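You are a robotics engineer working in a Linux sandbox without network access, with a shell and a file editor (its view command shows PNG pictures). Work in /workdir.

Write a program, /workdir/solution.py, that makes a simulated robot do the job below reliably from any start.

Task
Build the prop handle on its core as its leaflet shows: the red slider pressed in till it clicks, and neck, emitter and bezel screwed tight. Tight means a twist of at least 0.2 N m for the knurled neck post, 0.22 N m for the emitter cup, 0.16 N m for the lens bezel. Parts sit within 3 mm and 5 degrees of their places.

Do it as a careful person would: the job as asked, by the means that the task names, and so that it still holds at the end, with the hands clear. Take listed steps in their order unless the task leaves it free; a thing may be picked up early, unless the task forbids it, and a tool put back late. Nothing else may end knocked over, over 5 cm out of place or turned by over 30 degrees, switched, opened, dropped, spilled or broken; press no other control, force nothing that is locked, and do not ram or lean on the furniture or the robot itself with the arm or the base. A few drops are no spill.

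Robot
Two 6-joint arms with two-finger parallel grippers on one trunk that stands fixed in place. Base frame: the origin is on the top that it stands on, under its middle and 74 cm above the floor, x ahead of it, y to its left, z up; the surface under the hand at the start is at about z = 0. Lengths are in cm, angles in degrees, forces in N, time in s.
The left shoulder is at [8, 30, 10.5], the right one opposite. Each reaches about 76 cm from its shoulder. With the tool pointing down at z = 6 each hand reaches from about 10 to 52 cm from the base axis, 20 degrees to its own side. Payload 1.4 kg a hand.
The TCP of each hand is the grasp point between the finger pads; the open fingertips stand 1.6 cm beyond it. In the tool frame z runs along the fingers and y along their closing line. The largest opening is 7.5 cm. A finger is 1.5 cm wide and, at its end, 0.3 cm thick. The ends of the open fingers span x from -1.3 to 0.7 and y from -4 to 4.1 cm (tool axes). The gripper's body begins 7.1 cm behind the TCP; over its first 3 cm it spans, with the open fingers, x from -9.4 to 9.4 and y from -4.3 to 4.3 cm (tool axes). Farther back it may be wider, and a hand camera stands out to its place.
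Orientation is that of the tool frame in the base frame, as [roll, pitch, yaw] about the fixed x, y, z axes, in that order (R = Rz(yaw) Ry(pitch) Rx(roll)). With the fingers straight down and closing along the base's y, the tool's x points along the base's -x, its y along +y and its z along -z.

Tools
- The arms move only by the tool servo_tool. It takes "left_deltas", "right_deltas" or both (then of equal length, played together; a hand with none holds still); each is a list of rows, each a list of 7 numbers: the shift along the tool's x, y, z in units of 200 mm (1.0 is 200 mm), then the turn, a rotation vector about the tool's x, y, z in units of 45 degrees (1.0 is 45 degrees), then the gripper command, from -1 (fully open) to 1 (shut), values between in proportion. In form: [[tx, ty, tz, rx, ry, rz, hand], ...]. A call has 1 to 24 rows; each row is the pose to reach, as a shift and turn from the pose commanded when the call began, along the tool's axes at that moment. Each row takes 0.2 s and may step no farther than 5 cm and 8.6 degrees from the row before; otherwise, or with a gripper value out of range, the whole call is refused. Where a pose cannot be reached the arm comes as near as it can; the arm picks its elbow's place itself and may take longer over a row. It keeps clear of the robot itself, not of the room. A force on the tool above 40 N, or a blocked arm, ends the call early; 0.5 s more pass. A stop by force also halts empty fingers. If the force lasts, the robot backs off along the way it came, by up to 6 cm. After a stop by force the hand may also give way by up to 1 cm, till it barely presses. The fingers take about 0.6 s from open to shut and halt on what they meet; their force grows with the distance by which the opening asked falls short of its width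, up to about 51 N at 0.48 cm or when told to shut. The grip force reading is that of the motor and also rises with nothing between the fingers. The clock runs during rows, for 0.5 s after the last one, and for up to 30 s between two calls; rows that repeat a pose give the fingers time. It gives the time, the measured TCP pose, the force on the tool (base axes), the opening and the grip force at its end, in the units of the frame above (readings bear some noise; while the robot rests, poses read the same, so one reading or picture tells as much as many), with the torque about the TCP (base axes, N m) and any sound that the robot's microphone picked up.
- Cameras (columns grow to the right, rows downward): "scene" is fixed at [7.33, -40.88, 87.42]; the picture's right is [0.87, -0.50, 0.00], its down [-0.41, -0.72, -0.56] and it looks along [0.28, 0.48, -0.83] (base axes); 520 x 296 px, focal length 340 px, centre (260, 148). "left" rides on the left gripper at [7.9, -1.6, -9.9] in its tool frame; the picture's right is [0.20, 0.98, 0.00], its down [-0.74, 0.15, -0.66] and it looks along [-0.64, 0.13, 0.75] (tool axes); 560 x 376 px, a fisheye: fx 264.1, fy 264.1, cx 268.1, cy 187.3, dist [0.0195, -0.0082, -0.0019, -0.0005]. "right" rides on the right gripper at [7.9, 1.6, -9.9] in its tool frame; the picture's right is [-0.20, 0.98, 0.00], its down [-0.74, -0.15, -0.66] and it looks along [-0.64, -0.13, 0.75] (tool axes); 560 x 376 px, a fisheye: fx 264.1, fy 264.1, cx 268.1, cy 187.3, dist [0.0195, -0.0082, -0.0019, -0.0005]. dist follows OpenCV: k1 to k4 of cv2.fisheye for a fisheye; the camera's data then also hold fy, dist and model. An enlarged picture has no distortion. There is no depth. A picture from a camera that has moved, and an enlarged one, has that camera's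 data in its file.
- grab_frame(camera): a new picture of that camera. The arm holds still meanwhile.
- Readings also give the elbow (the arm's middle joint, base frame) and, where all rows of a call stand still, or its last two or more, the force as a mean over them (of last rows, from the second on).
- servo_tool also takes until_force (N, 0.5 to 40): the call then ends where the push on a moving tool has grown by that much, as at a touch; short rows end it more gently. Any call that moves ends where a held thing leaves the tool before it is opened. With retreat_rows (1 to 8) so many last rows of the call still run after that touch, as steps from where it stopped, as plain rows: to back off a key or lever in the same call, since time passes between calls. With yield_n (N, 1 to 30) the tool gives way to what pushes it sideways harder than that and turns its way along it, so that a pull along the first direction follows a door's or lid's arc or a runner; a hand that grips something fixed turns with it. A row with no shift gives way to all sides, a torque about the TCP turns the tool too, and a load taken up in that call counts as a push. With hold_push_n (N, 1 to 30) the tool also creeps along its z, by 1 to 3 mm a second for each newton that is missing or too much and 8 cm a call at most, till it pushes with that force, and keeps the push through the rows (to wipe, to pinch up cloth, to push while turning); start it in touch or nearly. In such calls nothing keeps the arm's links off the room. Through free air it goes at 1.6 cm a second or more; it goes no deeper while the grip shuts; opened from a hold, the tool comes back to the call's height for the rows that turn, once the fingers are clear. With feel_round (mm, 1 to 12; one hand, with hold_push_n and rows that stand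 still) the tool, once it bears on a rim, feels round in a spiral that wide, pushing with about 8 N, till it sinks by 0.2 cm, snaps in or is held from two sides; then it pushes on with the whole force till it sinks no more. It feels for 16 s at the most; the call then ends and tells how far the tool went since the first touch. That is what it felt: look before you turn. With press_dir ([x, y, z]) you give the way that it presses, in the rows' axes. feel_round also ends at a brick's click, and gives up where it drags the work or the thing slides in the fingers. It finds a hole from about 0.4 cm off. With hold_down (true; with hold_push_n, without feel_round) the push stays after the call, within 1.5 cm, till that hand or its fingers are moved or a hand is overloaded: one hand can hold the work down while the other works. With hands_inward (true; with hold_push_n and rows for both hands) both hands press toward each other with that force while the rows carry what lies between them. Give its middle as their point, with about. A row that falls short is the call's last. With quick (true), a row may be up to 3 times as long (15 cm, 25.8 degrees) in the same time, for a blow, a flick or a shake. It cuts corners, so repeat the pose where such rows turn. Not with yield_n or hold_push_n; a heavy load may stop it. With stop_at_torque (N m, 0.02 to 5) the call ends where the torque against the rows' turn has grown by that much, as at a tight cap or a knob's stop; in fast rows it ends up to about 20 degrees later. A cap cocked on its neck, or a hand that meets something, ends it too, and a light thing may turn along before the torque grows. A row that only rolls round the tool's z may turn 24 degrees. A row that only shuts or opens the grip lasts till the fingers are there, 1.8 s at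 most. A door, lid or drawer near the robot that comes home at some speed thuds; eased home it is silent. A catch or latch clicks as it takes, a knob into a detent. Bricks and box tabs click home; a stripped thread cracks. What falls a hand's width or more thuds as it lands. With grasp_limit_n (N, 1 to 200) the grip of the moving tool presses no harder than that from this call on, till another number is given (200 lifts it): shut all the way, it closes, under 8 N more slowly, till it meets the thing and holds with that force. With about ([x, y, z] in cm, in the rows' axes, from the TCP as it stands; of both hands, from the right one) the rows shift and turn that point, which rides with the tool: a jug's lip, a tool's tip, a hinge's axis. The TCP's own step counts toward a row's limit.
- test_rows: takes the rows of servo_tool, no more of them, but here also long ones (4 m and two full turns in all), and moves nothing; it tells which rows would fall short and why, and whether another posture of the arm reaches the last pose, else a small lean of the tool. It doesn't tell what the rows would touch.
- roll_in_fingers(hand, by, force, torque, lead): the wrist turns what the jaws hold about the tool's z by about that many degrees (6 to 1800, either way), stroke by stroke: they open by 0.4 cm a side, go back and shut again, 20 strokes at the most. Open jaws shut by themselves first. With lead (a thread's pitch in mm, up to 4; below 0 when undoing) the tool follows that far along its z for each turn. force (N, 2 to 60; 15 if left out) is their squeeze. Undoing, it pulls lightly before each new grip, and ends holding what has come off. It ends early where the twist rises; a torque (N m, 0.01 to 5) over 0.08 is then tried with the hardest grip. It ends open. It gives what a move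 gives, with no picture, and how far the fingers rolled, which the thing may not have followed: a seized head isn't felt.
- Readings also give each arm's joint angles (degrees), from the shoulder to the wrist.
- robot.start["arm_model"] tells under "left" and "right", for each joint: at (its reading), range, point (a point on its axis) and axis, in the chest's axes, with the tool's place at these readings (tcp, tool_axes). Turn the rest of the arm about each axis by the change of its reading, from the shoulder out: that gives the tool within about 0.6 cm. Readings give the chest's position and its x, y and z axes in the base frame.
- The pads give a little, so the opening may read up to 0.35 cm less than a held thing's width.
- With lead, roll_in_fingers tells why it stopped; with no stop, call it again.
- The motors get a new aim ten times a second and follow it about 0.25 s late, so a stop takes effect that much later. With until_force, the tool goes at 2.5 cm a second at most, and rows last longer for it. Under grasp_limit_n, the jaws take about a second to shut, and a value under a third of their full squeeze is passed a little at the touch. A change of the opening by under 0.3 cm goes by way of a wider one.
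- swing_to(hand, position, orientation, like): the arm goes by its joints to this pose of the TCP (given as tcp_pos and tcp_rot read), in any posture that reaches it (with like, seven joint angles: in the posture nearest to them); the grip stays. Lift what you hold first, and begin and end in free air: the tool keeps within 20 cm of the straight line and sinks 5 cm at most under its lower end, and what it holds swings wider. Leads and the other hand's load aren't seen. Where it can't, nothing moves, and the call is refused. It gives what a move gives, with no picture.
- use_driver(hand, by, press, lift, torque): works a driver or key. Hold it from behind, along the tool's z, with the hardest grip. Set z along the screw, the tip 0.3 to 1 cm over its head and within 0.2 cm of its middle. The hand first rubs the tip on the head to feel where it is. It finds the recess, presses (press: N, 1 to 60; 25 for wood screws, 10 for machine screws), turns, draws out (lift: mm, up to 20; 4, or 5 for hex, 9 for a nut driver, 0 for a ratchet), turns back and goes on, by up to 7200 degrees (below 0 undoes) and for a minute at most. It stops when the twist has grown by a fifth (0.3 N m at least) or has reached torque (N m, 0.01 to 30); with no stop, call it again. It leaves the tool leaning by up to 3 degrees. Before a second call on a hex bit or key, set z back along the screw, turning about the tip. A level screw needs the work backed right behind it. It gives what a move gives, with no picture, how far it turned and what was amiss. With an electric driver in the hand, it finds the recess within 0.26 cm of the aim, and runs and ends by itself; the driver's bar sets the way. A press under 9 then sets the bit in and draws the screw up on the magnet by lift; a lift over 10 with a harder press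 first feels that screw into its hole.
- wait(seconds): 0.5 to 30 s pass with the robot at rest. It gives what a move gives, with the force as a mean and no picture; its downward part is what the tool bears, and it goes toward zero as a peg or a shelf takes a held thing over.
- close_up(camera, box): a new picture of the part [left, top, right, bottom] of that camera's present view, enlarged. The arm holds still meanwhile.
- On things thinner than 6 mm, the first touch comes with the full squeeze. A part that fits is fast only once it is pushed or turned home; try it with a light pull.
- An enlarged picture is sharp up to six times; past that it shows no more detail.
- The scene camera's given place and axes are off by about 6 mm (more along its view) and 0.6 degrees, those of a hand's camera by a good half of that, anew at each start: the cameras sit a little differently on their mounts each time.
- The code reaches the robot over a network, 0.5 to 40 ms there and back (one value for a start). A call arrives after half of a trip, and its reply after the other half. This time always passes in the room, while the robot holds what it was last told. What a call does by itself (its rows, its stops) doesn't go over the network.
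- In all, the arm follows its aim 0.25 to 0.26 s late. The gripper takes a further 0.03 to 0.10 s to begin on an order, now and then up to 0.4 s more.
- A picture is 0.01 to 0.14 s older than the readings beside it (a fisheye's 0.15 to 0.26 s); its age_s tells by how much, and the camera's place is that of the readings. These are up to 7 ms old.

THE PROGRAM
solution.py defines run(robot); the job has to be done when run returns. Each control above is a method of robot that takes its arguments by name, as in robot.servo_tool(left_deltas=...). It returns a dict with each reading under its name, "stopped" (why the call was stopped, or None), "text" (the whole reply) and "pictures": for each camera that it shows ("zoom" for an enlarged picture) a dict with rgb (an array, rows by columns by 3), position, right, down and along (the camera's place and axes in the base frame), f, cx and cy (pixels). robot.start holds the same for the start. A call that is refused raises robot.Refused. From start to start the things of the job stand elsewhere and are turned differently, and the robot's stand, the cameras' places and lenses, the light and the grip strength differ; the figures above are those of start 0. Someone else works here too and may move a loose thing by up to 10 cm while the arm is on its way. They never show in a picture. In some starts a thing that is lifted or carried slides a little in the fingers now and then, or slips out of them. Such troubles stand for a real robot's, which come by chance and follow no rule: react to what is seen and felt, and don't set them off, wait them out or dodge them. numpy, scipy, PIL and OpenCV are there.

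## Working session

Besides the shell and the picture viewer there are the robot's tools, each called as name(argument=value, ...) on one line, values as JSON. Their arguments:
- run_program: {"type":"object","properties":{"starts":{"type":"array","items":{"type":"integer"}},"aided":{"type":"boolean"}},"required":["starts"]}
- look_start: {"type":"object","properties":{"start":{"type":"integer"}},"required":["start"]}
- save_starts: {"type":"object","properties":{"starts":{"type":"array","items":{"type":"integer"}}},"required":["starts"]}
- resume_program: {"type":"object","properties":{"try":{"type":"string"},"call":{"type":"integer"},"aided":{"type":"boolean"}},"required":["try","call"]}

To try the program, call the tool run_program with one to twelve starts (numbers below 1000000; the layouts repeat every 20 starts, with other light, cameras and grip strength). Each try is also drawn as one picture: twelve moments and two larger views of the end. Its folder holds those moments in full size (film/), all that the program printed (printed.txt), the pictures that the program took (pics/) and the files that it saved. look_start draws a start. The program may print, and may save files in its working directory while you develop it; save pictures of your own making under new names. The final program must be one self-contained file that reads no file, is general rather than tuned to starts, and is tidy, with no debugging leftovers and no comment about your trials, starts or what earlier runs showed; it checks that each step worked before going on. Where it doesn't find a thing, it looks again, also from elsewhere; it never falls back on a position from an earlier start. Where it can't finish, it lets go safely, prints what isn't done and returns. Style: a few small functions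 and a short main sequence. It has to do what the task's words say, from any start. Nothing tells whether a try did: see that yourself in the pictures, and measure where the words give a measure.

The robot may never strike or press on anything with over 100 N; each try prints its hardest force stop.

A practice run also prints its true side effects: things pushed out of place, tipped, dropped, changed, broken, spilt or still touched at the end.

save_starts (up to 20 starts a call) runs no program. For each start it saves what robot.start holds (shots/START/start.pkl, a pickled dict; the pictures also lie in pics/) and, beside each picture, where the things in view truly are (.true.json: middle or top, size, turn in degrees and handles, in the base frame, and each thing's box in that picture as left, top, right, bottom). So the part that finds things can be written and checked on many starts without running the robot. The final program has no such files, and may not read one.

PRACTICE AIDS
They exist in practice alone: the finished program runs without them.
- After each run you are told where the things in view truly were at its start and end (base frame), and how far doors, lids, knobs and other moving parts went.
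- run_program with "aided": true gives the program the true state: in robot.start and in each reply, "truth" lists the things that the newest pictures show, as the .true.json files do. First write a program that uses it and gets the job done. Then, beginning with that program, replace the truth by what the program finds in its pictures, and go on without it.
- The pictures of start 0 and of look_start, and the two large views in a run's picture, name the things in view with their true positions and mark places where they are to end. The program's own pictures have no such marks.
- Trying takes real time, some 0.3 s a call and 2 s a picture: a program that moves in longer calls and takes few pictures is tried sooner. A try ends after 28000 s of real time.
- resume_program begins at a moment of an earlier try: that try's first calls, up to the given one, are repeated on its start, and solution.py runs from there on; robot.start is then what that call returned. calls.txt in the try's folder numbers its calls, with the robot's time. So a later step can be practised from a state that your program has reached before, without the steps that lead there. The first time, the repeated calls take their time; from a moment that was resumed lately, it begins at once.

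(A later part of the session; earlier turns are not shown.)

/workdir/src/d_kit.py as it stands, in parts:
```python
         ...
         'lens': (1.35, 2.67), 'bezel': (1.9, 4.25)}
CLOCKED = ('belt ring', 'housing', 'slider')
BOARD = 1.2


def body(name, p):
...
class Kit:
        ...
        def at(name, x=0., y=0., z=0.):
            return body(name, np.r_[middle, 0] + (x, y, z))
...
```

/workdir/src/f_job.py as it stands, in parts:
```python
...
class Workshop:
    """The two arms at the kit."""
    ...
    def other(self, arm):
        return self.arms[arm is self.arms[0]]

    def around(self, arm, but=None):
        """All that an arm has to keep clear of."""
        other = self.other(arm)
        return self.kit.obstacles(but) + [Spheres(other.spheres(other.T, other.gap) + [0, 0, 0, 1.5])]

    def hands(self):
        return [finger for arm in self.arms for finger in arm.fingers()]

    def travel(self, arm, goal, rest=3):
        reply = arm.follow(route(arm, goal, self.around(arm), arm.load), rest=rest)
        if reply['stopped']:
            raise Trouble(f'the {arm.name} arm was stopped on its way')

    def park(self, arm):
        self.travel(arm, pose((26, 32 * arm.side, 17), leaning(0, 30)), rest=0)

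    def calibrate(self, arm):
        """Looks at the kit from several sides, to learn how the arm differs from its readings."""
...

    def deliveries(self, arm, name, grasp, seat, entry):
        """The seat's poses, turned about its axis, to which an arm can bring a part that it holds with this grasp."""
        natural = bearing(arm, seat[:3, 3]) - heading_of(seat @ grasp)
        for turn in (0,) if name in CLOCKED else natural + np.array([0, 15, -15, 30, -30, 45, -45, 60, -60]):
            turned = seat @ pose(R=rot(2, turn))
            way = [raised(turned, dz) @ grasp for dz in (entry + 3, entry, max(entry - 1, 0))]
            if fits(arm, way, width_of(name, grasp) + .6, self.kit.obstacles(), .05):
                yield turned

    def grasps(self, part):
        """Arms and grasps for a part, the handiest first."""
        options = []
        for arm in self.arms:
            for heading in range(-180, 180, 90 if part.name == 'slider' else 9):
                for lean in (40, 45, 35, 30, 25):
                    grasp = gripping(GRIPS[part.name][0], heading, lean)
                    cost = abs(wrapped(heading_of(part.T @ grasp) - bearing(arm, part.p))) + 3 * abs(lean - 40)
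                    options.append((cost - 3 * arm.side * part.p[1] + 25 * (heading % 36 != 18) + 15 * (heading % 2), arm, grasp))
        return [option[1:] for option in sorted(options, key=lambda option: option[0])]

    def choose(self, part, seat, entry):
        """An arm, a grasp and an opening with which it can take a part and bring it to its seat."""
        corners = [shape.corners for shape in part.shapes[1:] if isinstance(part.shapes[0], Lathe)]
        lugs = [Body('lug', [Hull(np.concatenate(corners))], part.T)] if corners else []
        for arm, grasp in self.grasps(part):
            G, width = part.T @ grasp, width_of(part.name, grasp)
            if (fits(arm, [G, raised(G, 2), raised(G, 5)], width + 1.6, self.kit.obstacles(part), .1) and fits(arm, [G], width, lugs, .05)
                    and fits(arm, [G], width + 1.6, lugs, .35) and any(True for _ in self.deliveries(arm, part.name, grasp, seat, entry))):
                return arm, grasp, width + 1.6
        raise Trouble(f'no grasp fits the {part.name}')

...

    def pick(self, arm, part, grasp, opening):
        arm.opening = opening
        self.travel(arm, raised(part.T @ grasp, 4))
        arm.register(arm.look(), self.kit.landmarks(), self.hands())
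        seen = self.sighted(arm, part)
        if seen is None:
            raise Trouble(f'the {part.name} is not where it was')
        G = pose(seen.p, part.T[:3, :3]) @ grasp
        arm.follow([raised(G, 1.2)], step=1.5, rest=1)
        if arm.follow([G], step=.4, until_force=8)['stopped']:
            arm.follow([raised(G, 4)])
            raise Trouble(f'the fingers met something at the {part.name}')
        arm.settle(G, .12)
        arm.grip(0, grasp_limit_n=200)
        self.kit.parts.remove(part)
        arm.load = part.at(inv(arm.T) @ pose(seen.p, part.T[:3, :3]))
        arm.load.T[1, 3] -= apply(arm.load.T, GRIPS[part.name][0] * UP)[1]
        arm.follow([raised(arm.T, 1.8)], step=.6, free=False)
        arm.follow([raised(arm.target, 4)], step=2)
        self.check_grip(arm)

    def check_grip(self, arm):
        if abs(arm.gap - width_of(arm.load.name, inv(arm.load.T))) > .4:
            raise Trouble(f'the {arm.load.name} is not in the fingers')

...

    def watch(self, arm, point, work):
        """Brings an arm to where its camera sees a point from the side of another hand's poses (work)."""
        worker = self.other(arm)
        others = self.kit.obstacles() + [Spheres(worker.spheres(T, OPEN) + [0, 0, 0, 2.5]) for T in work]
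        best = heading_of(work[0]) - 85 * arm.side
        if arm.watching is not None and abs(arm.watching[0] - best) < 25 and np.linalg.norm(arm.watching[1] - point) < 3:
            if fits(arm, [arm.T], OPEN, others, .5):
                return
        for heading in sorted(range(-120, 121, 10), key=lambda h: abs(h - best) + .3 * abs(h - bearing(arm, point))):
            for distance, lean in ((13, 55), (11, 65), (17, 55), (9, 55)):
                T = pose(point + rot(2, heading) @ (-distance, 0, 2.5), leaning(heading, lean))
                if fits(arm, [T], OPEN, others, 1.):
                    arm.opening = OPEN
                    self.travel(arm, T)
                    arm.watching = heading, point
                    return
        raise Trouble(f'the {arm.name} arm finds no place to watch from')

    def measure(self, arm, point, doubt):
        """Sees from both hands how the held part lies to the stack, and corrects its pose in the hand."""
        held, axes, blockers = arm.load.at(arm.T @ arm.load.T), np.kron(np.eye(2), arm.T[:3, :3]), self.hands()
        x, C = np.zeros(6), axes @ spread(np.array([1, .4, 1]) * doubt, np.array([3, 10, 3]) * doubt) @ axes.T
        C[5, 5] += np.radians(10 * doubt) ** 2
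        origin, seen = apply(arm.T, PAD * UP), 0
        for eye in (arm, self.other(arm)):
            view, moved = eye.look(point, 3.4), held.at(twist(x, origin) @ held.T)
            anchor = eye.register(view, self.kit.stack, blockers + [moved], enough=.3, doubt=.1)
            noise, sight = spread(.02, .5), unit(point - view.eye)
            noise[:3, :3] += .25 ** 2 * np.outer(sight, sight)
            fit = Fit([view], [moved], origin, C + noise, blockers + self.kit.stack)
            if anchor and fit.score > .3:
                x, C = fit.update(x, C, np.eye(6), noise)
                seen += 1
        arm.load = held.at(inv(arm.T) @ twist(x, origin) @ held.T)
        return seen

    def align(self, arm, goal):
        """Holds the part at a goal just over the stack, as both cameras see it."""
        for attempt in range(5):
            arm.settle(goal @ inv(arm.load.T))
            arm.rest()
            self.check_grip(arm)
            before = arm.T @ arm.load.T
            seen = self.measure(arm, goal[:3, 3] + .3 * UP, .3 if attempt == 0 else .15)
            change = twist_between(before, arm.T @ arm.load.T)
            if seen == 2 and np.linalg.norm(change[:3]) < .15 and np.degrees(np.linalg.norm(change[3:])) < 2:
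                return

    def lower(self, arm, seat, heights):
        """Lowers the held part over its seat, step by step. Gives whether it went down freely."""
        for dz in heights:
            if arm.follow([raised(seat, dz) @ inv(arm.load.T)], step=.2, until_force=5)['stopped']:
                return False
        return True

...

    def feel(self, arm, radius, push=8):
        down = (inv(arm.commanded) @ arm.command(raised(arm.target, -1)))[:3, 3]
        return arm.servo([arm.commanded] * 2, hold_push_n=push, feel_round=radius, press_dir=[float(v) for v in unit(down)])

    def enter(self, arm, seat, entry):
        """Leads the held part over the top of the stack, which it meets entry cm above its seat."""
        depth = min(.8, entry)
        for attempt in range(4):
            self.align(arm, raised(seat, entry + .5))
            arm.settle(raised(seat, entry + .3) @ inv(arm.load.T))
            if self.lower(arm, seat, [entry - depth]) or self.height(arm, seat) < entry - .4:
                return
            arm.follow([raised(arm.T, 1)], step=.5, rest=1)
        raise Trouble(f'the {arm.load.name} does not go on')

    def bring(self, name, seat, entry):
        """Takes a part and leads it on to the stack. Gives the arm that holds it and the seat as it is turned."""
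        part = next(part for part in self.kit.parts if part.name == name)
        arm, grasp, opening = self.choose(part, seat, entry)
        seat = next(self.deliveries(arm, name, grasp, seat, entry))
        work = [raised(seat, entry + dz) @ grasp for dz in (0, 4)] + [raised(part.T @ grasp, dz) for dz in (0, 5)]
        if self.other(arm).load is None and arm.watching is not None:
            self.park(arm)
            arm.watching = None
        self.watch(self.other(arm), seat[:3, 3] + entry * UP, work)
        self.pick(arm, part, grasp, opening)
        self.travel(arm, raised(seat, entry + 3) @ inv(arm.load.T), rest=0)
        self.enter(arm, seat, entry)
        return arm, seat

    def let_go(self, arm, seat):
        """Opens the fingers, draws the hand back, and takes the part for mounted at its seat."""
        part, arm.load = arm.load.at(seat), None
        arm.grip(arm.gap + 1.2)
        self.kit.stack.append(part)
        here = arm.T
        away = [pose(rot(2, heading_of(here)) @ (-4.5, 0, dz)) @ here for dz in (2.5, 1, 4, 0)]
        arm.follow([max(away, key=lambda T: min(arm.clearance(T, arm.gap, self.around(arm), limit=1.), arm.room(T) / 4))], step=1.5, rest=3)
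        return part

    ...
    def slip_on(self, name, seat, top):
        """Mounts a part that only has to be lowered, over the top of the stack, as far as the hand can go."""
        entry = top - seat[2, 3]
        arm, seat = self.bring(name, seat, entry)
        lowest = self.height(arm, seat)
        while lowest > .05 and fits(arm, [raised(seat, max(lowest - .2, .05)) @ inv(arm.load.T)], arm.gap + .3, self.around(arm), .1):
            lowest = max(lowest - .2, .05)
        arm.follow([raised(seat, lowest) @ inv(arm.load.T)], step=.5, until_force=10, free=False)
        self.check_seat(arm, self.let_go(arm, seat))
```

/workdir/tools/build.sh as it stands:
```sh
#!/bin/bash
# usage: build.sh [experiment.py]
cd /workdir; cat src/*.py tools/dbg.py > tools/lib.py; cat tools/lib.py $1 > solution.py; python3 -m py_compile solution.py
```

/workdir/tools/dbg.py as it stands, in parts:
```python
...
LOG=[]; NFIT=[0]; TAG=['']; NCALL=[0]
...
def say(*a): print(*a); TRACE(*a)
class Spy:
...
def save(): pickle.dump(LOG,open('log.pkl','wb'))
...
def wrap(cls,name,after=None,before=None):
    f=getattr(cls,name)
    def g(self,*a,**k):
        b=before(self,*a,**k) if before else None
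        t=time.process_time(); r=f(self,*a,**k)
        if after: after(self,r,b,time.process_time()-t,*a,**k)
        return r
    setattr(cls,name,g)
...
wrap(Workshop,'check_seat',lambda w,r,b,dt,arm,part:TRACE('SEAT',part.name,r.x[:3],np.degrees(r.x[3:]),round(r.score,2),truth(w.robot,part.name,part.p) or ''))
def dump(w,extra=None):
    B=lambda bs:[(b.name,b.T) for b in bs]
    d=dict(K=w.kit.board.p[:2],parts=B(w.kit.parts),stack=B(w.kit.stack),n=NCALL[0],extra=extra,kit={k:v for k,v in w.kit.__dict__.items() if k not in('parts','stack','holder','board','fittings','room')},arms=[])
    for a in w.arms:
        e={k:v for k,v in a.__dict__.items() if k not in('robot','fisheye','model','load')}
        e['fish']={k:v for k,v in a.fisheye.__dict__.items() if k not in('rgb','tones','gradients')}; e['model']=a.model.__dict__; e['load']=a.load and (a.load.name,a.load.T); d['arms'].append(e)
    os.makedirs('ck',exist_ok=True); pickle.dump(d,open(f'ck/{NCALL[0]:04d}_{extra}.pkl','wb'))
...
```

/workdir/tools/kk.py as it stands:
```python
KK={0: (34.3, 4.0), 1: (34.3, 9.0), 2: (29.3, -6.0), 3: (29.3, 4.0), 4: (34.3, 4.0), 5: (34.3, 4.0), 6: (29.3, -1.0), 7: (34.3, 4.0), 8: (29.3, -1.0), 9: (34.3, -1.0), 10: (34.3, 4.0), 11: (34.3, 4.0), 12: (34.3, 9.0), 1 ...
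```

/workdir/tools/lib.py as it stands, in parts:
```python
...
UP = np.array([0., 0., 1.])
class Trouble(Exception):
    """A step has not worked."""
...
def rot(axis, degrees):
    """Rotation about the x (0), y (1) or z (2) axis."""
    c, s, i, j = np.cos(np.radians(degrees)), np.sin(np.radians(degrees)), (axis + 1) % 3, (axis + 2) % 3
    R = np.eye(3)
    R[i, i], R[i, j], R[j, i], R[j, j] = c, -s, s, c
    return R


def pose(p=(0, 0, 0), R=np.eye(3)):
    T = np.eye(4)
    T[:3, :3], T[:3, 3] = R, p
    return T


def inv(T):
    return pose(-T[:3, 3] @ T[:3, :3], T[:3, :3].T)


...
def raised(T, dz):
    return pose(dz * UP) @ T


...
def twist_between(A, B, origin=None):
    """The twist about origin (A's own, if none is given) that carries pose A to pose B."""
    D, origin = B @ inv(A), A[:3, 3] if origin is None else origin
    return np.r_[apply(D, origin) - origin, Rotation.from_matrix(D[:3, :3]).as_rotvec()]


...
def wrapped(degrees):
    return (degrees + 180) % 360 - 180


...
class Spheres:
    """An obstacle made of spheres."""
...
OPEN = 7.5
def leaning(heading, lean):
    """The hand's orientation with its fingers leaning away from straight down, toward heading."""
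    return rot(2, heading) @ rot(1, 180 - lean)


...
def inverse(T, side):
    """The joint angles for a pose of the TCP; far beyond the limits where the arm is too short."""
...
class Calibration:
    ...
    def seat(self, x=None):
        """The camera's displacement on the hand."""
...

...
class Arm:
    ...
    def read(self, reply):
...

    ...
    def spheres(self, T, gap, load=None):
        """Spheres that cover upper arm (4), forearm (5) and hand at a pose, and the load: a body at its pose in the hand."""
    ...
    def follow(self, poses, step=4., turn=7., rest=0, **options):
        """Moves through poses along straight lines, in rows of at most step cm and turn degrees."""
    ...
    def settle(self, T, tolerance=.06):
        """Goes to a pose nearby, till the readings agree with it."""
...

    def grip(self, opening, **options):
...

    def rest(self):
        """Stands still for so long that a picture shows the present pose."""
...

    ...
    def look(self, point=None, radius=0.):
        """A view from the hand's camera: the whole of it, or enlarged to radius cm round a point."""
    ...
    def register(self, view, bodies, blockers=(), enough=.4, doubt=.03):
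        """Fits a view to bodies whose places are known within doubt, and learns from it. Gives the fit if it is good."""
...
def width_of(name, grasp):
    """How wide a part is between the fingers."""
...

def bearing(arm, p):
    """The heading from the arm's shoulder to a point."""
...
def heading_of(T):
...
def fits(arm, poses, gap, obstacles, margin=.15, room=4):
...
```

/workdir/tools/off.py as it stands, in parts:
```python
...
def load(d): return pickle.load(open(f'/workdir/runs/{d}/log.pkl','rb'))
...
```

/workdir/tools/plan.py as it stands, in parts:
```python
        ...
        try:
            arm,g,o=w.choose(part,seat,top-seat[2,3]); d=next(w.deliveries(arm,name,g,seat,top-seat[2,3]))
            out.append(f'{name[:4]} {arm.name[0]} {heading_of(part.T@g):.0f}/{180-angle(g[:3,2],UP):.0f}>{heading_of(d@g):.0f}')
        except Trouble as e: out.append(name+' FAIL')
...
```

```bash
cd /workdir; python3 - <<'E'
import re
p='src/f_job.py'; s=open(p).read()
a=s.index("    def deliveries("); b=s.index("    def grasps(")
s=s[:a]+'''    def turns(self, arm, name, grasp, seat, entry):
        """The widest range of turns of a seat, about its axis, to which an arm can bring a part with this grasp."""
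        def works(turn):
            way = [raised(seat @ pose(R=rot(2, turn)), dz) @ grasp for dz in (entry + 3, entry, entry - 1.5 if entry > 2 else 0)]
            return fits(arm, way, width_of(name, grasp) + 1, obstacles, .05, 5)

        obstacles, natural = self.kit.obstacles(), bearing(arm, seat[:3, 3]) - heading_of(seat @ grasp)
        good = np.array([turn for turn in ([0] if name in CLOCKED else natural + np.arange(-72, 73, 6)) if works(turn)])
        return max(np.split(good, np.flatnonzero(np.diff(good) > 7) + 1), key=len)

'''+s[b:]
s=s.replace('''and any(True for _ in self.deliveries(arm, part.name, grasp, seat, entry))):
                return arm, grasp, width + 1.6''','''and len(turns := self.turns(arm, part.name, grasp, seat, entry)) > 12 * (part.name in SCREWED)):
                return arm, grasp, turns''')
a=s.index("    def watch("); b=s.index("    def measure(")
s=s[:a]+'''    def watch(self, arm, point, work):
        """Brings an arm to where its camera sees a point from the side of the other hand's poses (work)."""
        worker = self.other(arm)
        others = self.kit.obstacles() + [Spheres(worker.spheres(T, OPEN) + [0, 0, 0, 2.5]) for T in work]
        best = heading_of(work[0]) - 85 * arm.side
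        if arm.watching is not None and abs(arm.watching[0] - best) < 25 and np.linalg.norm(arm.watching[1] - point) < 3:
            if fits(arm, [arm.T], OPEN, others, .5):
                return
        for heading in sorted(range(-120, 121, 10), key=lambda h: abs(h - best) + .3 * abs(h - bearing(arm, point))):
            for distance, height, lean in ((11, 9, 48), (14, 10, 50), (7, 8, 50), (13, -6, 63), (9, -4, 63)):
                T = pose(point + rot(2, heading) @ (-distance, 0, height), leaning(heading, lean))
                if fits(arm, [T], OPEN, others, 1.):
                    arm.opening = OPEN
                    self.travel(arm, T)
                    arm.watching = heading, point
                    return
        raise Trouble(f'the {arm.name} arm finds no place to watch from')

'''+s[b:]
a=s.index("    def align("); b=s.index("    def lower(")
s=s[:a]+'''    def align(self, arm, goal, doubt=.3):
        """Holds the part at a goal near the stack, as both cameras see it."""
        for _ in range(5):
            arm.rest()
            self.check_grip(arm)
            before = arm.T @ arm.load.T
            seen = self.measure(arm, before[:3, 3] + .3 * UP, doubt)
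            change, doubt = twist_between(before, arm.T @ arm.load.T), .15 if seen == 2 else .5
            arm.settle(goal @ inv(arm.load.T))
            if seen == 2 and np.linalg.norm(change[:3]) < .15 and np.degrees(np.linalg.norm(change[3:])) < 2:
                return

'''+s[b:]
a=s.index("    def feel("); b=s.index("    def let_go(")
s=s[:a]+'''    def enter(self, arm, seat, entry):
        """Leads the held part over the top of the stack, which it meets entry cm above its seat."""
        depth = min(.8, entry)
        for attempt in range(4):
            arm.follow([raised(seat, entry + .6) @ inv(arm.load.T)], step=.8, rest=1)
            self.align(arm, raised(seat, entry + .3))
            if self.lower(arm, seat, [entry - depth]) or self.height(arm, seat) < entry - .4:
                return
        raise Trouble(f'the {arm.load.name} does not go on')

    def make_way(self, arm, poses):
        """Parks the other arm, if it is near these poses of an arm."""
        if not fits(arm, poses, OPEN, self.around(arm)[-1:], 1.9, -99):
            self.park(self.other(arm))

    def bring(self, name, seat, entry):
        """Takes a part and holds it over the stack. Gives the arm, and the seats to which it can turn the part."""
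        part = next(part for part in self.kit.parts if part.name == name)
        arm, grasp, turns = self.choose(part, seat, entry)
        seats = [seat @ pose(R=rot(2, turn)) for turn in (turns[::-1] if name in SCREWED else [np.median(turns)])]
        work = [raised(seat, entry + dz) @ grasp for seat in seats[::4] + seats[-1:] for dz in (0, 4)]
        self.make_way(arm, [raised(part.T @ grasp, dz) for dz in (0, 6)])
        self.pick(arm, part, grasp)
        self.watch(self.other(arm), seat[:3, 3] + entry * UP, work + [arm.T])
        self.travel(arm, raised(seats[0], entry + 3) @ inv(arm.load.T), rest=0)
        return arm, seats

'''+s[b:]
s=s.replace('''    def pick(self, arm, part, grasp, opening):
        arm.opening = opening
''','''    def pick(self, arm, part, grasp):
        arm.opening = width_of(part.name, grasp) + 1.6
''')
s=s.replace('''    def travel(self, arm, goal, rest=3):
        reply =''','''    def travel(self, arm, goal, rest=3):
        arm.watching = None
        reply =''')
s=s.replace('''        arm, seat = self.bring(name, seat, entry)
''','''        arm, (seat,) = self.bring(name, seat, entry)
        self.enter(arm, seat, entry)
''')
open(p,'w').write(s)
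p='src/d_kit.py'; s=open(p).read()
s=s.replace("CLOCKED = ('belt ring', 'housing', 'slider')\n","CLOCKED = ('belt ring', 'housing', 'slider')\n# A screwed part's thread: its pitch (cm) and the least twist that makes it tight (N m).\nSCREWED = {'neck': (.125, .2), 'cup': (.125, .22), 'bezel': (.15, .16)}\n")
open(p,'w').write(s)
p='tools/dbg.py'; s=open(p).read()
s=s.replace("""def dump(w,extra=None):""","""wrap(Arm,'servo',lambda a,r,b,dt,commands,**k:LOG.append(dict(n=NCALL[0],side=a.side,cmd=inverse(commands[-1],a.side),q=a.q,F=a.force,M=a.moment,stopped=r['stopped'],opt=k,T=a.T,gap=a.gap)))
def dump(w,extra=None):""")
open(p,'w').write(s)
E
cat > exp/e7.py <<'E'
def peek(w,arm,name,point,tag=''):
    w.other(arm).look(point,5); ts=w.robot.truth; ts=ts['things'] if isinstance(ts,dict) and 'things' in ts else ts
    key={'neck':'neck','cup':'cup','bezel':'bezel'}.get(name,name)
    say(tag,[(t['centre'],t['yaw'],t['tilt']) for t in ts if key in t['name']],'F',arm.force,'M',arm.moment,'gap',arm.gap,[l for l in w.robot.last['text'].split('\n') if 'heard' in l])
def screw_test(w,name,z,top,variant):
    core=w.kit.stack[0]; seat=raised(core.T,z); entry=top-z; pitch=SCREWED[name][0]
    arm,seats=w.bring(name,seat,entry); n=(len(seats)-1)//6*6; seats=seats[:n+1]
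    arm.follow([raised(seats[0],entry+.6)@inv(arm.load.T)],step=.8,rest=1); w.align(arm,raised(seats[0],entry+.3))
    point=core.p+top*UP
    ok=w.lower(arm,seats[0],[entry-.5]); h=w.height(arm,seat); say(name,arm.name,'stroke',n*6,'lower',ok,h-entry); peek(w,arm,name,point,'lowered')
    if ok:
        ok=w.lower(arm,seats[0],[0]); h=w.height(arm,seat); say('lower more',ok,h-entry); peek(w,arm,name,point,'lowered')
    G=inv(arm.load.T); width=arm.gap; dump(w,name+'_on')
    arm.follow([raised(seats[0],h-.15)@G],free=False,rest=2); peek(w,arm,name,point,'pressed')
    for k in range(70):
        drop=pitch*n*6/360
        r=arm.follow([raised(s,h-.15-drop*i/n)@G for i,s in enumerate(seats)][1:],turn=8,free=False,stop_at_torque=.2)
        if k<6 or k%5==0 or r['stopped']: peek(w,arm,name,point,f'stroke {k} {r["stopped"]}')
        if r['stopped']: break
        h-=drop
        if k==0:
            arm.follow([raised(seats[-1],h+.5)@G],step=.2,free=False,rest=3); peek(w,arm,name,point,'pull'); say((arm.T@inv(G))[:3,3]-raised(seat,h)[:3,3])
        arm.follow([raised(seats[-1],h)@G],free=False) if k==0 else None
        arm.grip(width+1); arm.follow([raised(s,h)@G for s in seats[::-1]][1:],turn=8,rest=1)
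        if k<3: peek(w,arm,name,point,'open'); arm.register(arm.look(point,5),w.kit.stack,w.hands()+[arm.load.at(raised(seat,h))],enough=.3,doubt=.1); arm.settle(raised(seats[0],h)@G)
        arm.grip(0,grasp_limit_n=(200,20,12)[variant])
    dump(w,name+'_stop')
    arm.grip(width+1); arm.follow([raised(s,h)@G for s in seats[::-1] if heading_of(s@G)>heading_of(arm.T)]+[raised(seats[0],h)@G],turn=8,rest=2); arm.settle(raised(seats[0],h)@G); peek(w,arm,name,point,'open')
    arm.grip(0,grasp_limit_n=200)
    for d in range(0,60,2):
        r=arm.follow([raised(seats[0],h)@pose(R=rot(2,-d))@G],free=False,rest=3); t=r['text']
        peek(w,arm,name,point,f'tighten {d} hand {wrapped(heading_of(arm.T)-heading_of(seats[0]@G)):.1f} '+' '.join(l for l in t.split('\n') if 'heard' in l))
        if variant and arm.moment[2]>.4: break
    arm.follow([arm.T],free=False); w.let_go(arm,raised(seat,h)); peek(w,arm,name,point,'end'); return z+h
def run(robot):
    robot=Spy(robot); w=Workshop(robot)
    for a in w.arms: w.calibrate(a)
    K=w.kit.board.p; variant=0 if K[1]>11 else 1 if K[1]>0 else 2
    try:
        TAG[0]='neck'; z=screw_test(w,'neck',17.8,19.05,variant); dump(w,'neck'); save(); core=w.kit.stack[0]; top=z+5.8; z+=1.8
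        if variant:
            for name in ('small fin','medium fin','large fin'):
                TAG[0]=name; w.slip_on(name,raised(core.T,z),top); z+=1
            TAG[0]='cup'; dump(w,'fins'); screw_test(w,'cup',z,top,0 if variant==1 else 1)
    except Trouble as e: say('TROUBLE',e)
    save()
E
tools/build.sh exp/e7.py; sed -i 's/arm,g,o=w.choose(part,seat,top-seat\[2,3\]); d=next(w.deliveries(arm,name,g,seat,top-seat\[2,3\]))/arm,g,o=w.choose(part,seat,top-seat[2,3]); d=seat@pose(R=rot(2,np.median(o)))/; s/>{heading_of(d@g):.0f}/>{heading_of(d@g):.0f}[{len(o)}]/' tools/plan.py; export OMP_NUM_THREADS=1 OPENBLAS_NUM_THREADS=1; python3 tools/plan.py
```

```text
0 2.7 belt l -72/40>-72[1]; coll l -18/40>-43[19]; leat l -54/40>-43[19]; bras l 18/40>-43[19]; leat l -18/40>-43[19]; bras l -54/40>-43[19]; leat l -18/40>-43[19]; bras l -54/40>-43[19]; leat l -18/40>-43[19]; hous l -18/40>-18[1]; slid r 90/40>90[1]; copp r 54/40>18[6]; neck r 18/40>39[13]; smal r 54/40>51[11]; medi r 18/40>51[11]; larg r 54/40>51[11]; cup r 18/45>51[13]
1 5.7 belt l -72/40>-72[1]; coll l 18/40>-37[19]; leat l 18/40>-37[19]; bras l 18/40>-37[19]; leat l -18/40>-37[19]; bras l 54/40>-37[19]; leat l -18/40>-37[19]; bras l -54/40>-37[19]; leat l -18/40>-37[19]; hous l -18/40>-18[1]; slid r 90/40>90[1]; copp r 18/40>22[4]; neck l -54/40>-28[16]; smal r 54/40>55[3]; medi r 18/40>55[3]; larg r 54/40>55[3]; cup l -54/40>-37[13]
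2 2.8 belt l -72/40>-72[1]; coll l -18/40>-58[19]; leat l -18/40>-58[17]; bras l 18/40>-58[19]; leat l -54/40>-58[17]; bras l 18/40>-58[19]; leat l -54/40>-58[17]; bras l -54/40>-58[19]; leat l -18/40>-58[17]; hous l -18/40>-18[1]; slid r -0/40>-0[1]; copp r -90/35>17[9]; neck r -18/40>35[15]; smal r 90/40>47[15]; medi r -18/40>47[15]; larg r 18/40>47[15]; cup r 18/40>47[13]
3 11.3 belt l -72/40>-72[1]; coll l -18/40>-49[19]; leat l 18/35>-49[17]; bras l 18/40>-49[19]; leat l -18/40>-49[19]; bras l -90/30>-49[17]; leat l -18/40>-49[19]; bras l -18/40>-49[19]; leat l -18/40>-49[19]; housing FAIL; slid r 90/40>90[1]; copp r -18/35>24[6]; neck l -54/40>-34[14]; smal r 54/40>57[13]; medi r 18/40>57[13]; larg r 54/40>57[13]; cup r 18/45>57[15]
6 3.9 belt l -72/40>-72[1]; coll l -18/40>-54[19]; leat l -90/40>-54[19]; bras l 18/40>-54[19]; leat l -18/40>-54[19]; bras l 54/40>-54[19]; leat l -18/40>-54[19]; bras l -54/40>-54[19]; leat l -18/40>-54[19]; housing FAIL; slid r -0/40>-0[1]; copp r 90/35>19[8]; neck r 18/40>37[14]; smal r 18/40>52[15]; medi r 18/40>52[15]; larg r 54/40>52[15]; cup r 18/40>52[13]
9 3.2 belt l -72/40>-72[1]; coll l -18/40>-48[19]; leat l -18/40>-48[19]; bras l 18/40>-48[19]; leat l -18/40>-48[19]; bras l 18/40>-48[19]; leat l -18/40>-48[19]; bras l -54/40>-48[19]; leat l -18/40>-48[19]; hous l -18/40>-18[1]; slid r -0/40>-0[1]; copp r -18/40>11[7]; neck r 18/40>38[14]; smal r 54/40>47[13]; medi r 18/40>47[13]; larg r 18/40>47[13]; cup r 18/45>47[15]
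13 4.5 belt l -72/40>-72[1]; coll l 18/40>-30[19]; leat l 54/40>-30[19]; bras l 18/40>-30[19]; leat l -18/40>-30[19]; bras l 54/40>-30[19]; leat l 18/40>-30[19]; bras l 18/40>-30[19]; leat l 18/40>-30[19]; hous l 18/40>18[1]; slid l -0/40>-0[1]; copp r 54/45>25[2]; neck l -54/40>-27[18]; smal l -54/40>-30[15]; medi l -54/40>-30[15]; larg l -54/40>-30[15]; cup l -54/40>-30[13]
```

run_program(starts=[13,0,2], aided=true)

```text
start 13: the program ran to its end; ended at 106 s after 48 calls; force stops 0; side effects: prop neck is still touched; picture: runs/021_start13/film.png
truly, at the start (base frame, cm): belt ring middle [34.3, 24.1, 2.3], turned -90.0 degrees; ribbed collar middle [42.1, 40.0, 2.5], turned -90.0 degrees; leather grip ring middle [26.5, 32.5, 2.8], turned -90.0 degrees; brass spacer middle [34.3, 47.5, 2.3], turned -90.0 degrees; leather grip ring middle [42.1, 25.0, 2.8], turned -90.0 degrees; brass spacer middle [26.5, 40.0, 2.3], turned -90.0 degrees; leather grip ring middle [34.3, 32.5, 2.8], turned -90.0 degrees; brass spacer middle [26.5, 25.0, 2.3], turned -90.0 degrees; leather grip ring middle [42.1, 32.5, 2.8], turned -90.0 degrees; switch housing middle [33.6, 40.0, 4.1], turned -90.0 degrees; copper ring middle [26.5, -12.6, 2.4], turned -90.0 degrees; small cooling fin middle [26.5, 3.0, 2.5], turned -90.0 degrees; medium cooling fin middle [42.1, -12.6, 2.5], turned -90.0 degrees; large cooling fin middle [34.3, 3.0, 2.5], turned -90.0 degrees; lamp module middle [47.4, -7.1, 2.4], turned 19.0 degrees; green lens middle [17.7, 9.6, 1.0], turned 84.0 degrees
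truly, at the end (base frame, cm): belt ring middle [34.3, 24.1, 2.3], turned -90.0 degrees; leather grip ring middle [26.5, 32.5, 2.8], turned -90.0 degrees; brass spacer middle [34.3, 47.5, 2.3], turned -90.0 degrees; leather grip ring middle [42.1, 25.0, 2.8], turned -90.0 degrees; brass spacer middle [26.5, 40.0, 2.3], turned -90.0 degrees; leather grip ring middle [34.3, 32.5, 2.8], turned -90.0 degrees; brass spacer middle [26.5, 25.0, 2.3], turned -90.0 degrees; switch housing middle [33.6, 40.0, 4.1], turned -90.0 degrees; copper ring middle [26.5, -12.6, 2.4], turned -90.0 degrees; small cooling fin middle [26.5, 3.0, 2.5], turned -90.0 degrees; medium cooling fin middle [42.1, -12.6, 2.5], turned -90.0 degrees; large cooling fin middle [34.3, 3.0, 2.5], turned -90.0 degrees; lamp module middle [47.4, -7.1, 2.4], turned 19.0 degrees; green lens middle [17.7, 9.6, 1.0], turned 84.0 degrees; switch slider middle [42.1, 3.0, 3.0], turned -90.0 degrees; knurled neck post middle [34.2, -4.8, 10.4], turned -90.0 degrees
TROUBLE the right arm finds no place to watch from

start 0: the program ran to its end; ended at 703 s after 483 calls; force stops 0; side effects: none; picture: runs/021_start0/film.png
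truly, at the start (base frame, cm): belt ring middle [34.3, 14.1, 2.3], turned -90.0 degrees; ribbed collar middle [42.1, 30.0, 2.5], turned -90.0 degrees; leather grip ring middle [26.5, 22.5, 2.8], turned -90.0 degrees; brass spacer middle [34.3, 37.5, 2.3], turned -90.0 degrees; leather grip ring middle [42.1, 15.0, 2.8], turned -90.0 degrees; brass spacer middle [26.5, 30.0, 2.3], turned -90.0 degrees; leather grip ring middle [34.3, 22.5, 2.8], turned -90.0 degrees; brass spacer middle [26.5, 15.0, 2.3], turned -90.0 degrees; leather grip ring middle [42.1, 22.5, 2.8], turned -90.0 degrees; switch housing middle [33.6, 30.0, 4.1], turned -90.0 degrees; copper ring middle [26.5, -22.6, 2.4], turned -90.0 degrees; small cooling fin middle [26.5, -7.0, 2.5], turned -90.0 degrees; medium cooling fin middle [42.1, -22.6, 2.5], turned -90.0 degrees; large cooling fin middle [34.3, -7.0, 2.5], turned -90.0 degrees; lamp module middle [51.5, -21.6, 2.4], turned 124.0 degrees; green lens middle [46.7, 0.0, 2.2], turned 127.0 degrees
truly, at the end (base frame, cm): belt ring middle [34.3, 14.1, 2.3], turned -90.0 degrees; ribbed collar middle [42.1, 30.0, 2.5], turned -90.0 degrees; leather grip ring middle [26.5, 22.5, 2.8], turned -90.0 degrees; brass spacer middle [34.3, 37.5, 2.3], turned -90.0 degrees; leather grip ring middle [42.1, 15.0, 2.8], turned -90.0 degrees; brass spacer middle [26.5, 30.0, 2.3], turned -90.0 degrees; leather grip ring middle [34.3, 22.5, 2.8], turned -90.0 degrees; brass spacer middle [26.5, 15.0, 2.3], turned -90.0 degrees; leather grip ring middle [42.1, 22.5, 2.8], turned -90.0 degrees; switch housing middle [33.6, 30.0, 4.1], turned -90.0 degrees; copper ring middle [26.5, -22.6, 2.4], turned -90.0 degrees; small cooling fin middle [33.5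, 4.0, 20.2], turned -95.0 degrees; medium cooling fin middle [33.5, 4.0, 21.2], turned -63.0 degrees; large cooling fin middle [33.5, 4.0, 22.2], turned -98.0 degrees; lamp module middle [51.5, -21.6, 2.4], turned 124.0 degrees; green lens middle [46.7, 0.0, 2.2], turned 127.0 degrees
mmanded pose is now the measured one [] F [-0.4 -0.2  0.8] M [ 0.   -0.04 -0.03] gap 4.08 []
open [] F [-0.7  0.1  0.3] M [-0.04 -0.01  0.  ] gap 5.07 []
tighten 0 hand -0.1  [] F [0.5 0.5 1.5] M [-0.08 -0.04 -0.02] gap 4.12 []
tighten 2 hand -1.2  [] F [ 1.5 -0.5  2.4] M [-0.1  -0.04  0.08] gap 4.12 []
tighten 4 hand -3.1  [] F [0.2 1.5 0.7] M [-0.09 -0.02  0.15] gap 4.12 []
tighten 6 hand -5.1  [] F [0.9 1.1 1.9] M [-0.09 -0.08  0.18] gap 4.12 []
tighten 8 hand -6.8  [] F [1.1 0.5 1.8] M [0.09 0.02 0.17] gap 4.12 []
tighten 10 hand -8.5  [] F [-1.4 -0.3  0. ] M [ 0.08 -0.1   0.17] gap 4.12 []
tighten 12 hand -10.5  [] F [1.7 0.8 1.1] M [-0.06  0.    0.21] gap 4.12 []
tighten 14 hand -12.4  [] F [1.8 0.3 0.8] M [0.   0.07 0.3 ] gap 4.12 []
tighten 16 hand -14.4  [] F [ 1.  -0.3  2.8] M [-0.06  0.05  0.33] gap 4.12 []
tighten 18 hand -16.0  [] F [ 1.2 -0.4  0.4] M [ 0.07 -0.06  0.31] gap 4.12 []
tighten 20 hand -17.9  [] F [2.1 0.  0.6] M [0.03 0.04 0.35] gap 4.12 []
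tighten 22 hand -20.0  [] F [ 1.  -1.1  1.6] M [-0.02  0.09  0.39] gap 4.11 []
tighten 24 hand -21.9  [] F [-0.1 -0.5  0.7] M [ 0.05 -0.02  0.43] gap 4.11 []
tighten 26 hand -23.7  [] F [ 1.2 -0.2  1.2] M [-0.03  0.05  0.4 ] gap 4.11 []
tighten 28 hand -25.4  [] F [1.5 0.3 1.6] M [-0.03  0.02  0.49] gap 4.11 []
tighten 30 hand -27.3  [] F [ 1.6 -0.8  2. ] M [-0.03  0.03  0.48] gap 4.11 []
tighten 32 hand -29.4  [] F [1.8 0.3 1.9] M [0.02 0.06 0.53] gap 4.11 []
tighten 34 hand -31.2  [] F [ 1.6 -0.2  2.9] M [0.01 0.05 0.59] gap 4.11 []
tighten 36 hand -33.2  [] F [ 0.7 -1.1 -0.1] M [0.05 0.   0.52] gap 4.11 []
tighten 38 hand -35.2  [] F [ 2.2 -0.5  1.2] M [-0.01  0.15  0.6 ] gap 4.11 []
tighten 40 hand -36.9  [] F [ 0.8 -1.5  0. ] M [-0.01  0.04  0.59] gap 4.1 []
tighten 42 hand -39.5  [] F [ 1.3 -1.  -0.2] M [0.02 0.06 0.54] gap 4.11 []
tighten 44 hand -41.4  [] F [2.1 0.1 0.6] M [0.   0.04 0.51] gap 4.08 []
tighten 46 hand -43.6  [] F [ 0.9 -0.6  0.9] M [-0.03  0.02  0.49] gap 4.08 []
tighten 48 hand -45.5  [] F [ 0.4 -2.5  1.7] M [-0.01  0.05  0.42] gap 4.08 []
tighten 50 hand -47.4  [] F [-0.7 -1.9  0. ] M [0.03 0.01 0.46] gap 4.07 []
tighten 52 hand -48.9  [] F [ 1.6 -0.5  2.6] M [0.02 0.1  0.61] gap 4.07 []
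tighten 54 hand -50.7  [] F [ 0.9 -1.5  0.7] M [0.01 0.08 0.67] gap 4.07 []
tighten 56 hand -52.5  [] F [ 1.  -2.8  0.4] M [0.04 0.05 0.68] gap 4.07 []
tighten 58 hand -54.4  [] F [ 1.1 -2.8  0.2] M [0.03 0.05 0.71] gap 4.07 []
end [] F [0.  0.3 0.5] M [-0.01 -0.02  0.01] gap 5.28 []

start 2: the program ran to its end; ended at 722 s after 453 calls; force stops 0; side effects: none; picture: runs/021_start2/film.png
truly, at the start (base frame, cm): belt ring middle [29.3, 4.1, 2.3], turned -90.0 degrees; ribbed collar middle [37.1, 20.0, 2.5], turned -90.0 degrees; leather grip ring middle [21.5, 12.5, 2.8], turned -90.0 degrees; brass spacer middle [29.3, 27.5, 2.3], turned -90.0 degrees; leather grip ring middle [37.1, 5.0, 2.8], turned -90.0 degrees; brass spacer middle [21.5, 20.0, 2.3], turned -90.0 degrees; leather grip ring middle [29.3, 12.5, 2.8], turned -90.0 degrees; brass spacer middle [21.5, 5.0, 2.3], turned -90.0 degrees; leather grip ring middle [37.1, 12.5, 2.8], turned -90.0 degrees; switch housing middle [28.6, 20.0, 4.1], turned -90.0 degrees; copper ring middle [21.5, -32.6, 2.4], turned -90.0 degrees; small cooling fin middle [21.5, -17.0, 2.5], turned -90.0 degrees; medium cooling fin middle [37.1, -32.6, 2.5], turned -90.0 degrees; large cooling fin middle [29.3, -17.0, 2.5], turned -90.0 degrees; lamp module middle [12.3, -0.2, 1.2], turned -103.0 degrees; green lens middle [18.6, -8.5, 2.2], turned 99.0 degrees
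truly, at the end (base frame, cm): belt ring middle [29.3, 4.1, 2.3], turned -90.0 degrees; ribbed collar middle [37.1, 20.0, 2.5], turned -90.0 degrees; leather grip ring middle [21.5, 12.5, 2.8], turned -90.0 degrees; brass spacer middle [29.3, 27.5, 2.3], turned -90.0 degrees; leather grip ring middle [37.1, 5.0, 2.8], turned -90.0 degrees; brass spacer middle [21.5, 20.0, 2.3], turned -90.0 degrees; leather grip ring middle [29.3, 12.5, 2.8], turned -90.0 degrees; brass spacer middle [21.5, 5.0, 2.3], turned -90.0 degrees; leather grip ring middle [37.1, 12.5, 2.8], turned -90.0 degrees; switch housing middle [28.6, 20.0, 4.1], turned -90.0 degrees; copper ring middle [21.5, -32.6, 2.4], turned -90.0 degrees; small cooling fin middle [28.6, -6.0, 20.2], turned -62.0 degrees; medium cooling fin middle [28.5, -6.0, 21.2], turned -26.0 degrees; large cooling fin middle [28.6, -6.0, 22.2], turned -62.0 degrees; lamp module middle [12.3, -0.2, 1.2], turned -103.0 degrees; green lens middle [18.6, -8.5, 2.2], turned 99.0 degrees
2.61 []
tighten 18 hand -15.8  [] F [ 1.6 -0.8  1.2] M [0.02 0.07 0.45] gap 2.6 []
end [] F [ 0.4 -0.1 -0.7] M [ 0.   -0.02 -0.02] gap 3.8 []
cup right stroke 72 lower True -0.5020900029267246
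lowered [] F [0.6 0.8 2.8] M [-0.14  0.07 -0.02] gap 4.09 []
lower more False -0.5027955998766487
lowered [] F [-1.7 -1.2 -1.4] M [0.   0.01 0.02] gap 4.09 []
pressed [] F [-1.1 -1.8  2.2] M [0.   0.05 0.01] gap 4.09 []
stroke 0 None [] F [-1.1 -1.   1.9] M [-0.04  0.07  0.05] gap 4.09 []
pull [] F [-0.1 -0.4 -5.3] M [ 0.1  -0.11 -0.03] gap 4.09 []
[0.13 0.07 0.25]
open [] F [-0.3 -0.3 -0.9] M [ 0.    0.03 -0.02] gap 5.06 []
stroke 1 None [] F [ 0.  -2.3  0.2] M [-0.04 -0.01  0.05] gap 4.17 []
open [] F [-1.1  0.8 -0.8] M [0.01 0.   0.  ] gap 5.06 []
stroke 2 None [] F [-1.1 -1.4  1.6] M [-0.01 -0.03  0.06] gap 4.1 []
open [] F [-0.7  0.5  0.2] M [-0.01 -0.01  0.01] gap 5.12 []
stroke 3 None [] F [-0.5 -2.1  0.5] M [-0.02  0.01  0.08] gap 4.13 []
stroke 4 None [] F [-0.1 -2.6  0.4] M [-0.06 -0.01  0.09] gap 4.14 []
stroke 5 None [] F [-0.1 -0.8  0.5] M [0.09 0.   0.07] gap 4.09 []
stroke 10 None [] F [-0.7 -0.4 -0.5] M [-0.04  0.07  0.01] gap 4.11 []
stroke 15 None [] F [0.3 0.  3.3] M [-0.02 -0.03  0.03] gap 4.08 []
stroke 20 stopped in row 5 (right hand): the torque grew by the amount asked; the commanded pose is now the measured one [] F [-1.3  0.9  0. ] M [-0.01  0.01 -0.01] gap 4.12 []
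open [] F [-0.9 -0.3 -1.3] M [-0.03  0.02 -0.04] gap 5.13 []
tighten 0 hand 0.0  [] F [0.4 0.2 0.4] M [-0.03 -0.02  0.01] gap 4.11 []
tighten 2 hand -1.0  [] F [ 1.6 -0.5  0.4] M [-0.1   0.09  0.12] gap 4.11 []
tighten 4 hand -2.8  [] F [0.8 0.1 2.5] M [-0.07  0.11  0.17] gap 4.11 []
tighten 6 hand -4.9  [] F [2.1 0.6 1.4] M [-0.04  0.12  0.17] gap 4.11 []
tighten 8 hand -6.7  [] F [1.5 0.4 0.1] M [0.03 0.07 0.22] gap 4.11 []
tighten 10 hand -8.3  [] F [-0.1 -0.5  0.3] M [0.2  0.13 0.26] gap 4.11 []
tighten 12 hand -10.1  [] F [2.6 0.2 0.3] M [0.12 0.03 0.22] gap 4.11 []
tighten 14 hand -12.1  [] F [ 0.2 -0.7 -0.2] M [0.12 0.04 0.27] gap 4.11 []
tighten 16 hand -13.9  [] F [ 0.7 -0.1  0.7] M [-0.01  0.05  0.3 ] gap 4.11 []
tighten 18 hand -15.9  [] F [ 2.2 -0.3  0.5] M [0.04 0.06 0.33] gap 4.11 []
tighten 20 hand -17.9  [] F [ 1.6 -0.4  0.6] M [0.02 0.07 0.36] gap 4.11 []
tighten 22 hand -19.6  [] F [ 1.8 -0.1  1. ] M [0.02 0.12 0.38] gap 4.11 []
tighten 24 hand -21.3  [] F [ 2.4 -0.1  0.4] M [0.07 0.03 0.41] gap 4.11 []
end [] F [-0.1  0.9  0.2] M [ 0.02 -0.02  0.01] gap 5.31 []
```

```bash
cd /workdir; sed 's/ \[\]//g; s/stopped in row/STOP/; s/(right hand).*one//' runs/021_start0/printed.txt | head -52 | cut -c1-130; echo; sed 's/ \[\]//g; s/stopped in row/STOP/; s/(right hand).*one//' runs/021_start2/printed.txt | head -34 | cut -c1-130; grep -h "heard" runs/021_start[02]/trace.txt | grep servo | sed 's/F .*|//' | cut -c1-150
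```

```text
neck right stroke 72 lower True -0.48841638050408065
lowered F [0.6 0.8 0.1] M [-0.01  0.02 -0.03] gap 2.59
lower more False -0.6660298669693674
lowered F [-0.7 -0.7 -2.3] M [ 0.09  0.01 -0.01] gap 2.59
pressed F [-1.7 -0.7 -1.8] M [ 0.11  0.   -0.01] gap 2.59
stroke 0 None F [-0.6 -1.1 -0.4] M [0.   0.01 0.  ] gap 2.59
pull F [ 0.5  1.3 -3.3] M [ 0.07 -0.05  0.01] gap 2.59
[-0.03 -0.    0.17]
open F [-1.3 -0.6 -1.1] M [ 0.03 -0.02  0.  ] gap 3.56
stroke 1 None F [0.1 1.1 0.5] M [-0.04  0.05  0.01] gap 2.63
open F [-1.  -0.3 -1.6] M [ 0.    0.01 -0.01] gap 3.62
stroke 2 None F [ 0.  -3.  -0.2] M [-0.01 -0.09  0.07] gap 2.63
open F [-1.2  0.8 -0.5] M [ 0.   -0.03  0.01] gap 3.63
stroke 3 None F [-1.5 -1.5 -0.2] M [ 0.02 -0.06  0.04] gap 2.61
stroke 4 None F [-0.8 -2.  -0.4] M [-0.02 -0.01  0.05] gap 2.61
stroke 5 None F [-1.3 -2.8 -0.3] M [-0.05  0.02  0.06] gap 2.62
stroke 10 None F [-0.5  0.1 -0.5] M [ 0.1  -0.01 -0.01] gap 2.63
stroke 15 None F [-1.6 -1.2  1. ] M [-0.03  0.06  0.02] gap 2.63
stroke 19 STOP 12  F [-0.1  1.   0.7] M [0.   0.03 0.04] gap 2.63
open F [-0.7 -0.5 -0.6] M [ 0.03 -0.04 -0.03] gap 3.63
tighten 0 hand 0.2  F [1.2 1.2 1.6] M [-0.01  0.   -0.03] gap 2.58
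tighten 2 hand -0.5  F [-1.2 -1.1 -0.2] M [-0.04 -0.04  0.2 ] gap 2.58
tighten 4 hand -2.7  F [1.3 1.2 2. ] M [-0.12  0.    0.23] gap 2.58
tighten 6 hand -4.5  F [1.4 0.4 1.4] M [-0.07 -0.01  0.24] gap 2.58
tighten 8 hand -6.6  F [ 2.1 -0.1  2.6] M [-0.07  0.    0.26] gap 2.58
tighten 10 hand -8.5  F [1.2 0.8 2.7] M [-0.07  0.06  0.28] gap 2.58
tighten 12 hand -10.4  F [1.5 0.2 1.1] M [-0.05  0.1   0.28] gap 2.58
tighten 14 hand -12.0  F [1.4 0.1 3. ] M [-0.06  0.1   0.35] gap 2.58
tighten 16 hand -13.1  F [ 1.2 -0.2  1.2] M [-0.02  0.11  0.48] gap 2.6
end F [-0.5  0.  -0.3] M [ 0.    0.01 -0.01] gap 3.79
cup right stroke 72 lower True -0.49561085159213647
lowered F [-0.7  0.  -1. ] M [-0.12  0.04  0.  ] gap 4.04
lower more False -0.5241257967996802
lowered F [-1.8 -1.1 -1.7] M [ 0.02 -0.01  0.03] gap 4.04
pressed F [0.2 0.1 4.2] M [-0.11  0.07 -0.03] gap 4.04
stroke 0 None F [-1.6 -1.9 -1. ] M [-0.02  0.04  0.07] gap 4.04
pull F [-0.1  0.3 -4.6] M [ 0.07 -0.13  0.  ] gap 4.04
[0.02 0.06 0.19]
open F [-1.4 -0.3 -0.4] M [ 0.01  0.   -0.02] gap 5.08
stroke 1 None F [0.1 1.3 2.7] M [0.03 0.05 0.08] gap 4.13
open F [0.5 0.1 0. ] M [ 0.   -0.01 -0.01] gap 5.01
stroke 2 None F [-1.6 -2.8  1.5] M [-0.03  0.14  0.03] gap 4.1
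open F [-0.8 -0.5 -0.9] M [0.02 0.   0.04] gap 5.08
stroke 3 None F [0.1 1.3 5.2] M [-0.14  0.21  0.08] gap 4.1
stroke 4 None F [-0.1 -2.8 -0.1] M [ 0.01 -0.04  0.07] gap 4.1
stroke 5 None F [ 0.  -1.8  0.3] M [-0.13  0.05  0.06] gap 4.07
stroke 10 None F [-0.6 -2.4  0.1] M [0.02 0.02 0.08] gap 4.09
stroke 15 None F [ 0.  -1.5  0.1] M [-0.03  0.09  0.06] gap 4.05
stroke 20 STOP 5  F [-0.4 -0.2  0.8] M [ 0.   -0.04 -0.03] gap 4.08
open F [-0.7  0.1  0.3] M [-0.04 -0.01  0.  ] gap 5.07
tighten 0 hand -0.1  F [0.5 0.5 1.5] M [-0.08 -0.04 -0.02] gap 4.12
tighten 2 hand -1.2  F [ 1.5 -0.5  2.4] M [-0.1  -0.04  0.08] gap 4.12

neck right stroke 72 lower True -0.5921435129783639
lowered F [ 0.8  1.1 -1. ] M [ 0.03  0.05 -0.02] gap 2.59
lower more False -0.6193311048509607
lowered F [ 1.7 -0.4  3.3] M [-0.17  0.07  0.02] gap 2.59
pressed F [ 0.3 -1.3  4. ] M [-0.12  0.05 -0.01] gap 2.59
stroke 0 None F [-0.5 -1.3  0. ] M [-0.01 -0.01  0.04] gap 2.59
pull F [-0.2 -1.3 -3.9] M [ 0.05 -0.07  0.  ] gap 2.59
[0.15 0.07 0.18]
open F [-0.8 -0.2 -0.5] M [-0.03 -0.07 -0.01] gap 3.58
stroke 1 None F [-0.3 -1.3  0.1] M [0.01 0.   0.05] gap 2.59
open F [ 0.1  0.4 -0.5] M [ 0.    0.02 -0.02] gap 3.6
stroke 2 None F [-0.5 -2.6 -0.5] M [-0.02 -0.05  0.08] gap 2.6
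open F [-0.5  0.1 -0.2] M [ 0.   -0.03 -0.03] gap 3.62
stroke 3 None F [ 0.1 -1.7 -0.5] M [0.01 0.02 0.06] gap 2.61
stroke 4 None F [-0.4 -0.7  1. ] M [-0.06 -0.04  0.04] gap 2.64
stroke 5 None F [0.5 0.8 0.9] M [-0.14 -0.03  0.09] gap 2.62
stroke 10 None F [-0.2 -2.5  1. ] M [ 0.   -0.04  0.05] gap 2.66
stroke 15 None F [-0.2 -0.9 -0.5] M [-0.02  0.04  0.06] gap 2.63
stroke 20 None F [0.2 0.8 1.3] M [-0.02  0.    0.11] gap 2.66
stroke 23 STOP 6  F [-1.3 -0.6 -0.2] M [ 0.01 -0.02 -0.01] gap 2.63
open F [-1.2  0.3 -1.3] M [ 0.   -0.02 -0.01] gap 3.62
tighten 0 hand -0.0  F [ 0.3 -0.1 -0.6] M [ 0.02 -0.05  0.01] gap 2.61
tighten 2 hand -1.4  F [ 1.1 -0.5  3.5] M [-0.08  0.03  0.06] gap 2.61
tighten 4 hand -3.3  F [ 0.7 -0.4  4.2] M [-0.09  0.17  0.23] gap 2.61
tighten 6 hand -4.9  F [1.1 0.  2.8] M [-0.03  0.13  0.27] gap 2.61
tighten 8 hand -6.8  F [2.2 0.5 0.8] M [0.05 0.09 0.31] gap 2.61
tighten 10 hand -8.9  F [ 1.2 -0.9  1. ] M [0.04 0.13 0.29] gap 2.61
tighten 12 hand -10.7  F [ 1.6 -1.6  0.8] M [0.01 0.18 0.29] gap 2.61
tighten 14 hand -12.4  F [ 1.6 -0.6  1.4] M [0.05 0.07 0.28] gap 2.61
tighten 16 hand -13.9  F [ 0.5 -1.  -0.2] M [0.03 0.06 0.4 ] gap 2.61
tighten 18 hand -15.8  F [ 1.6 -0.8  1.2] M [0.02 0.07 0.45] gap 2.6
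end F [ 0.4 -0.1 -0.7] M [ 0.   -0.02 -0.02] gap 3.8
cup right stroke 72 lower True -0.5020900029267246
lowered F [0.6 0.8 2.8] M [-0.14  0.07 -0.02] gap 4.09
```

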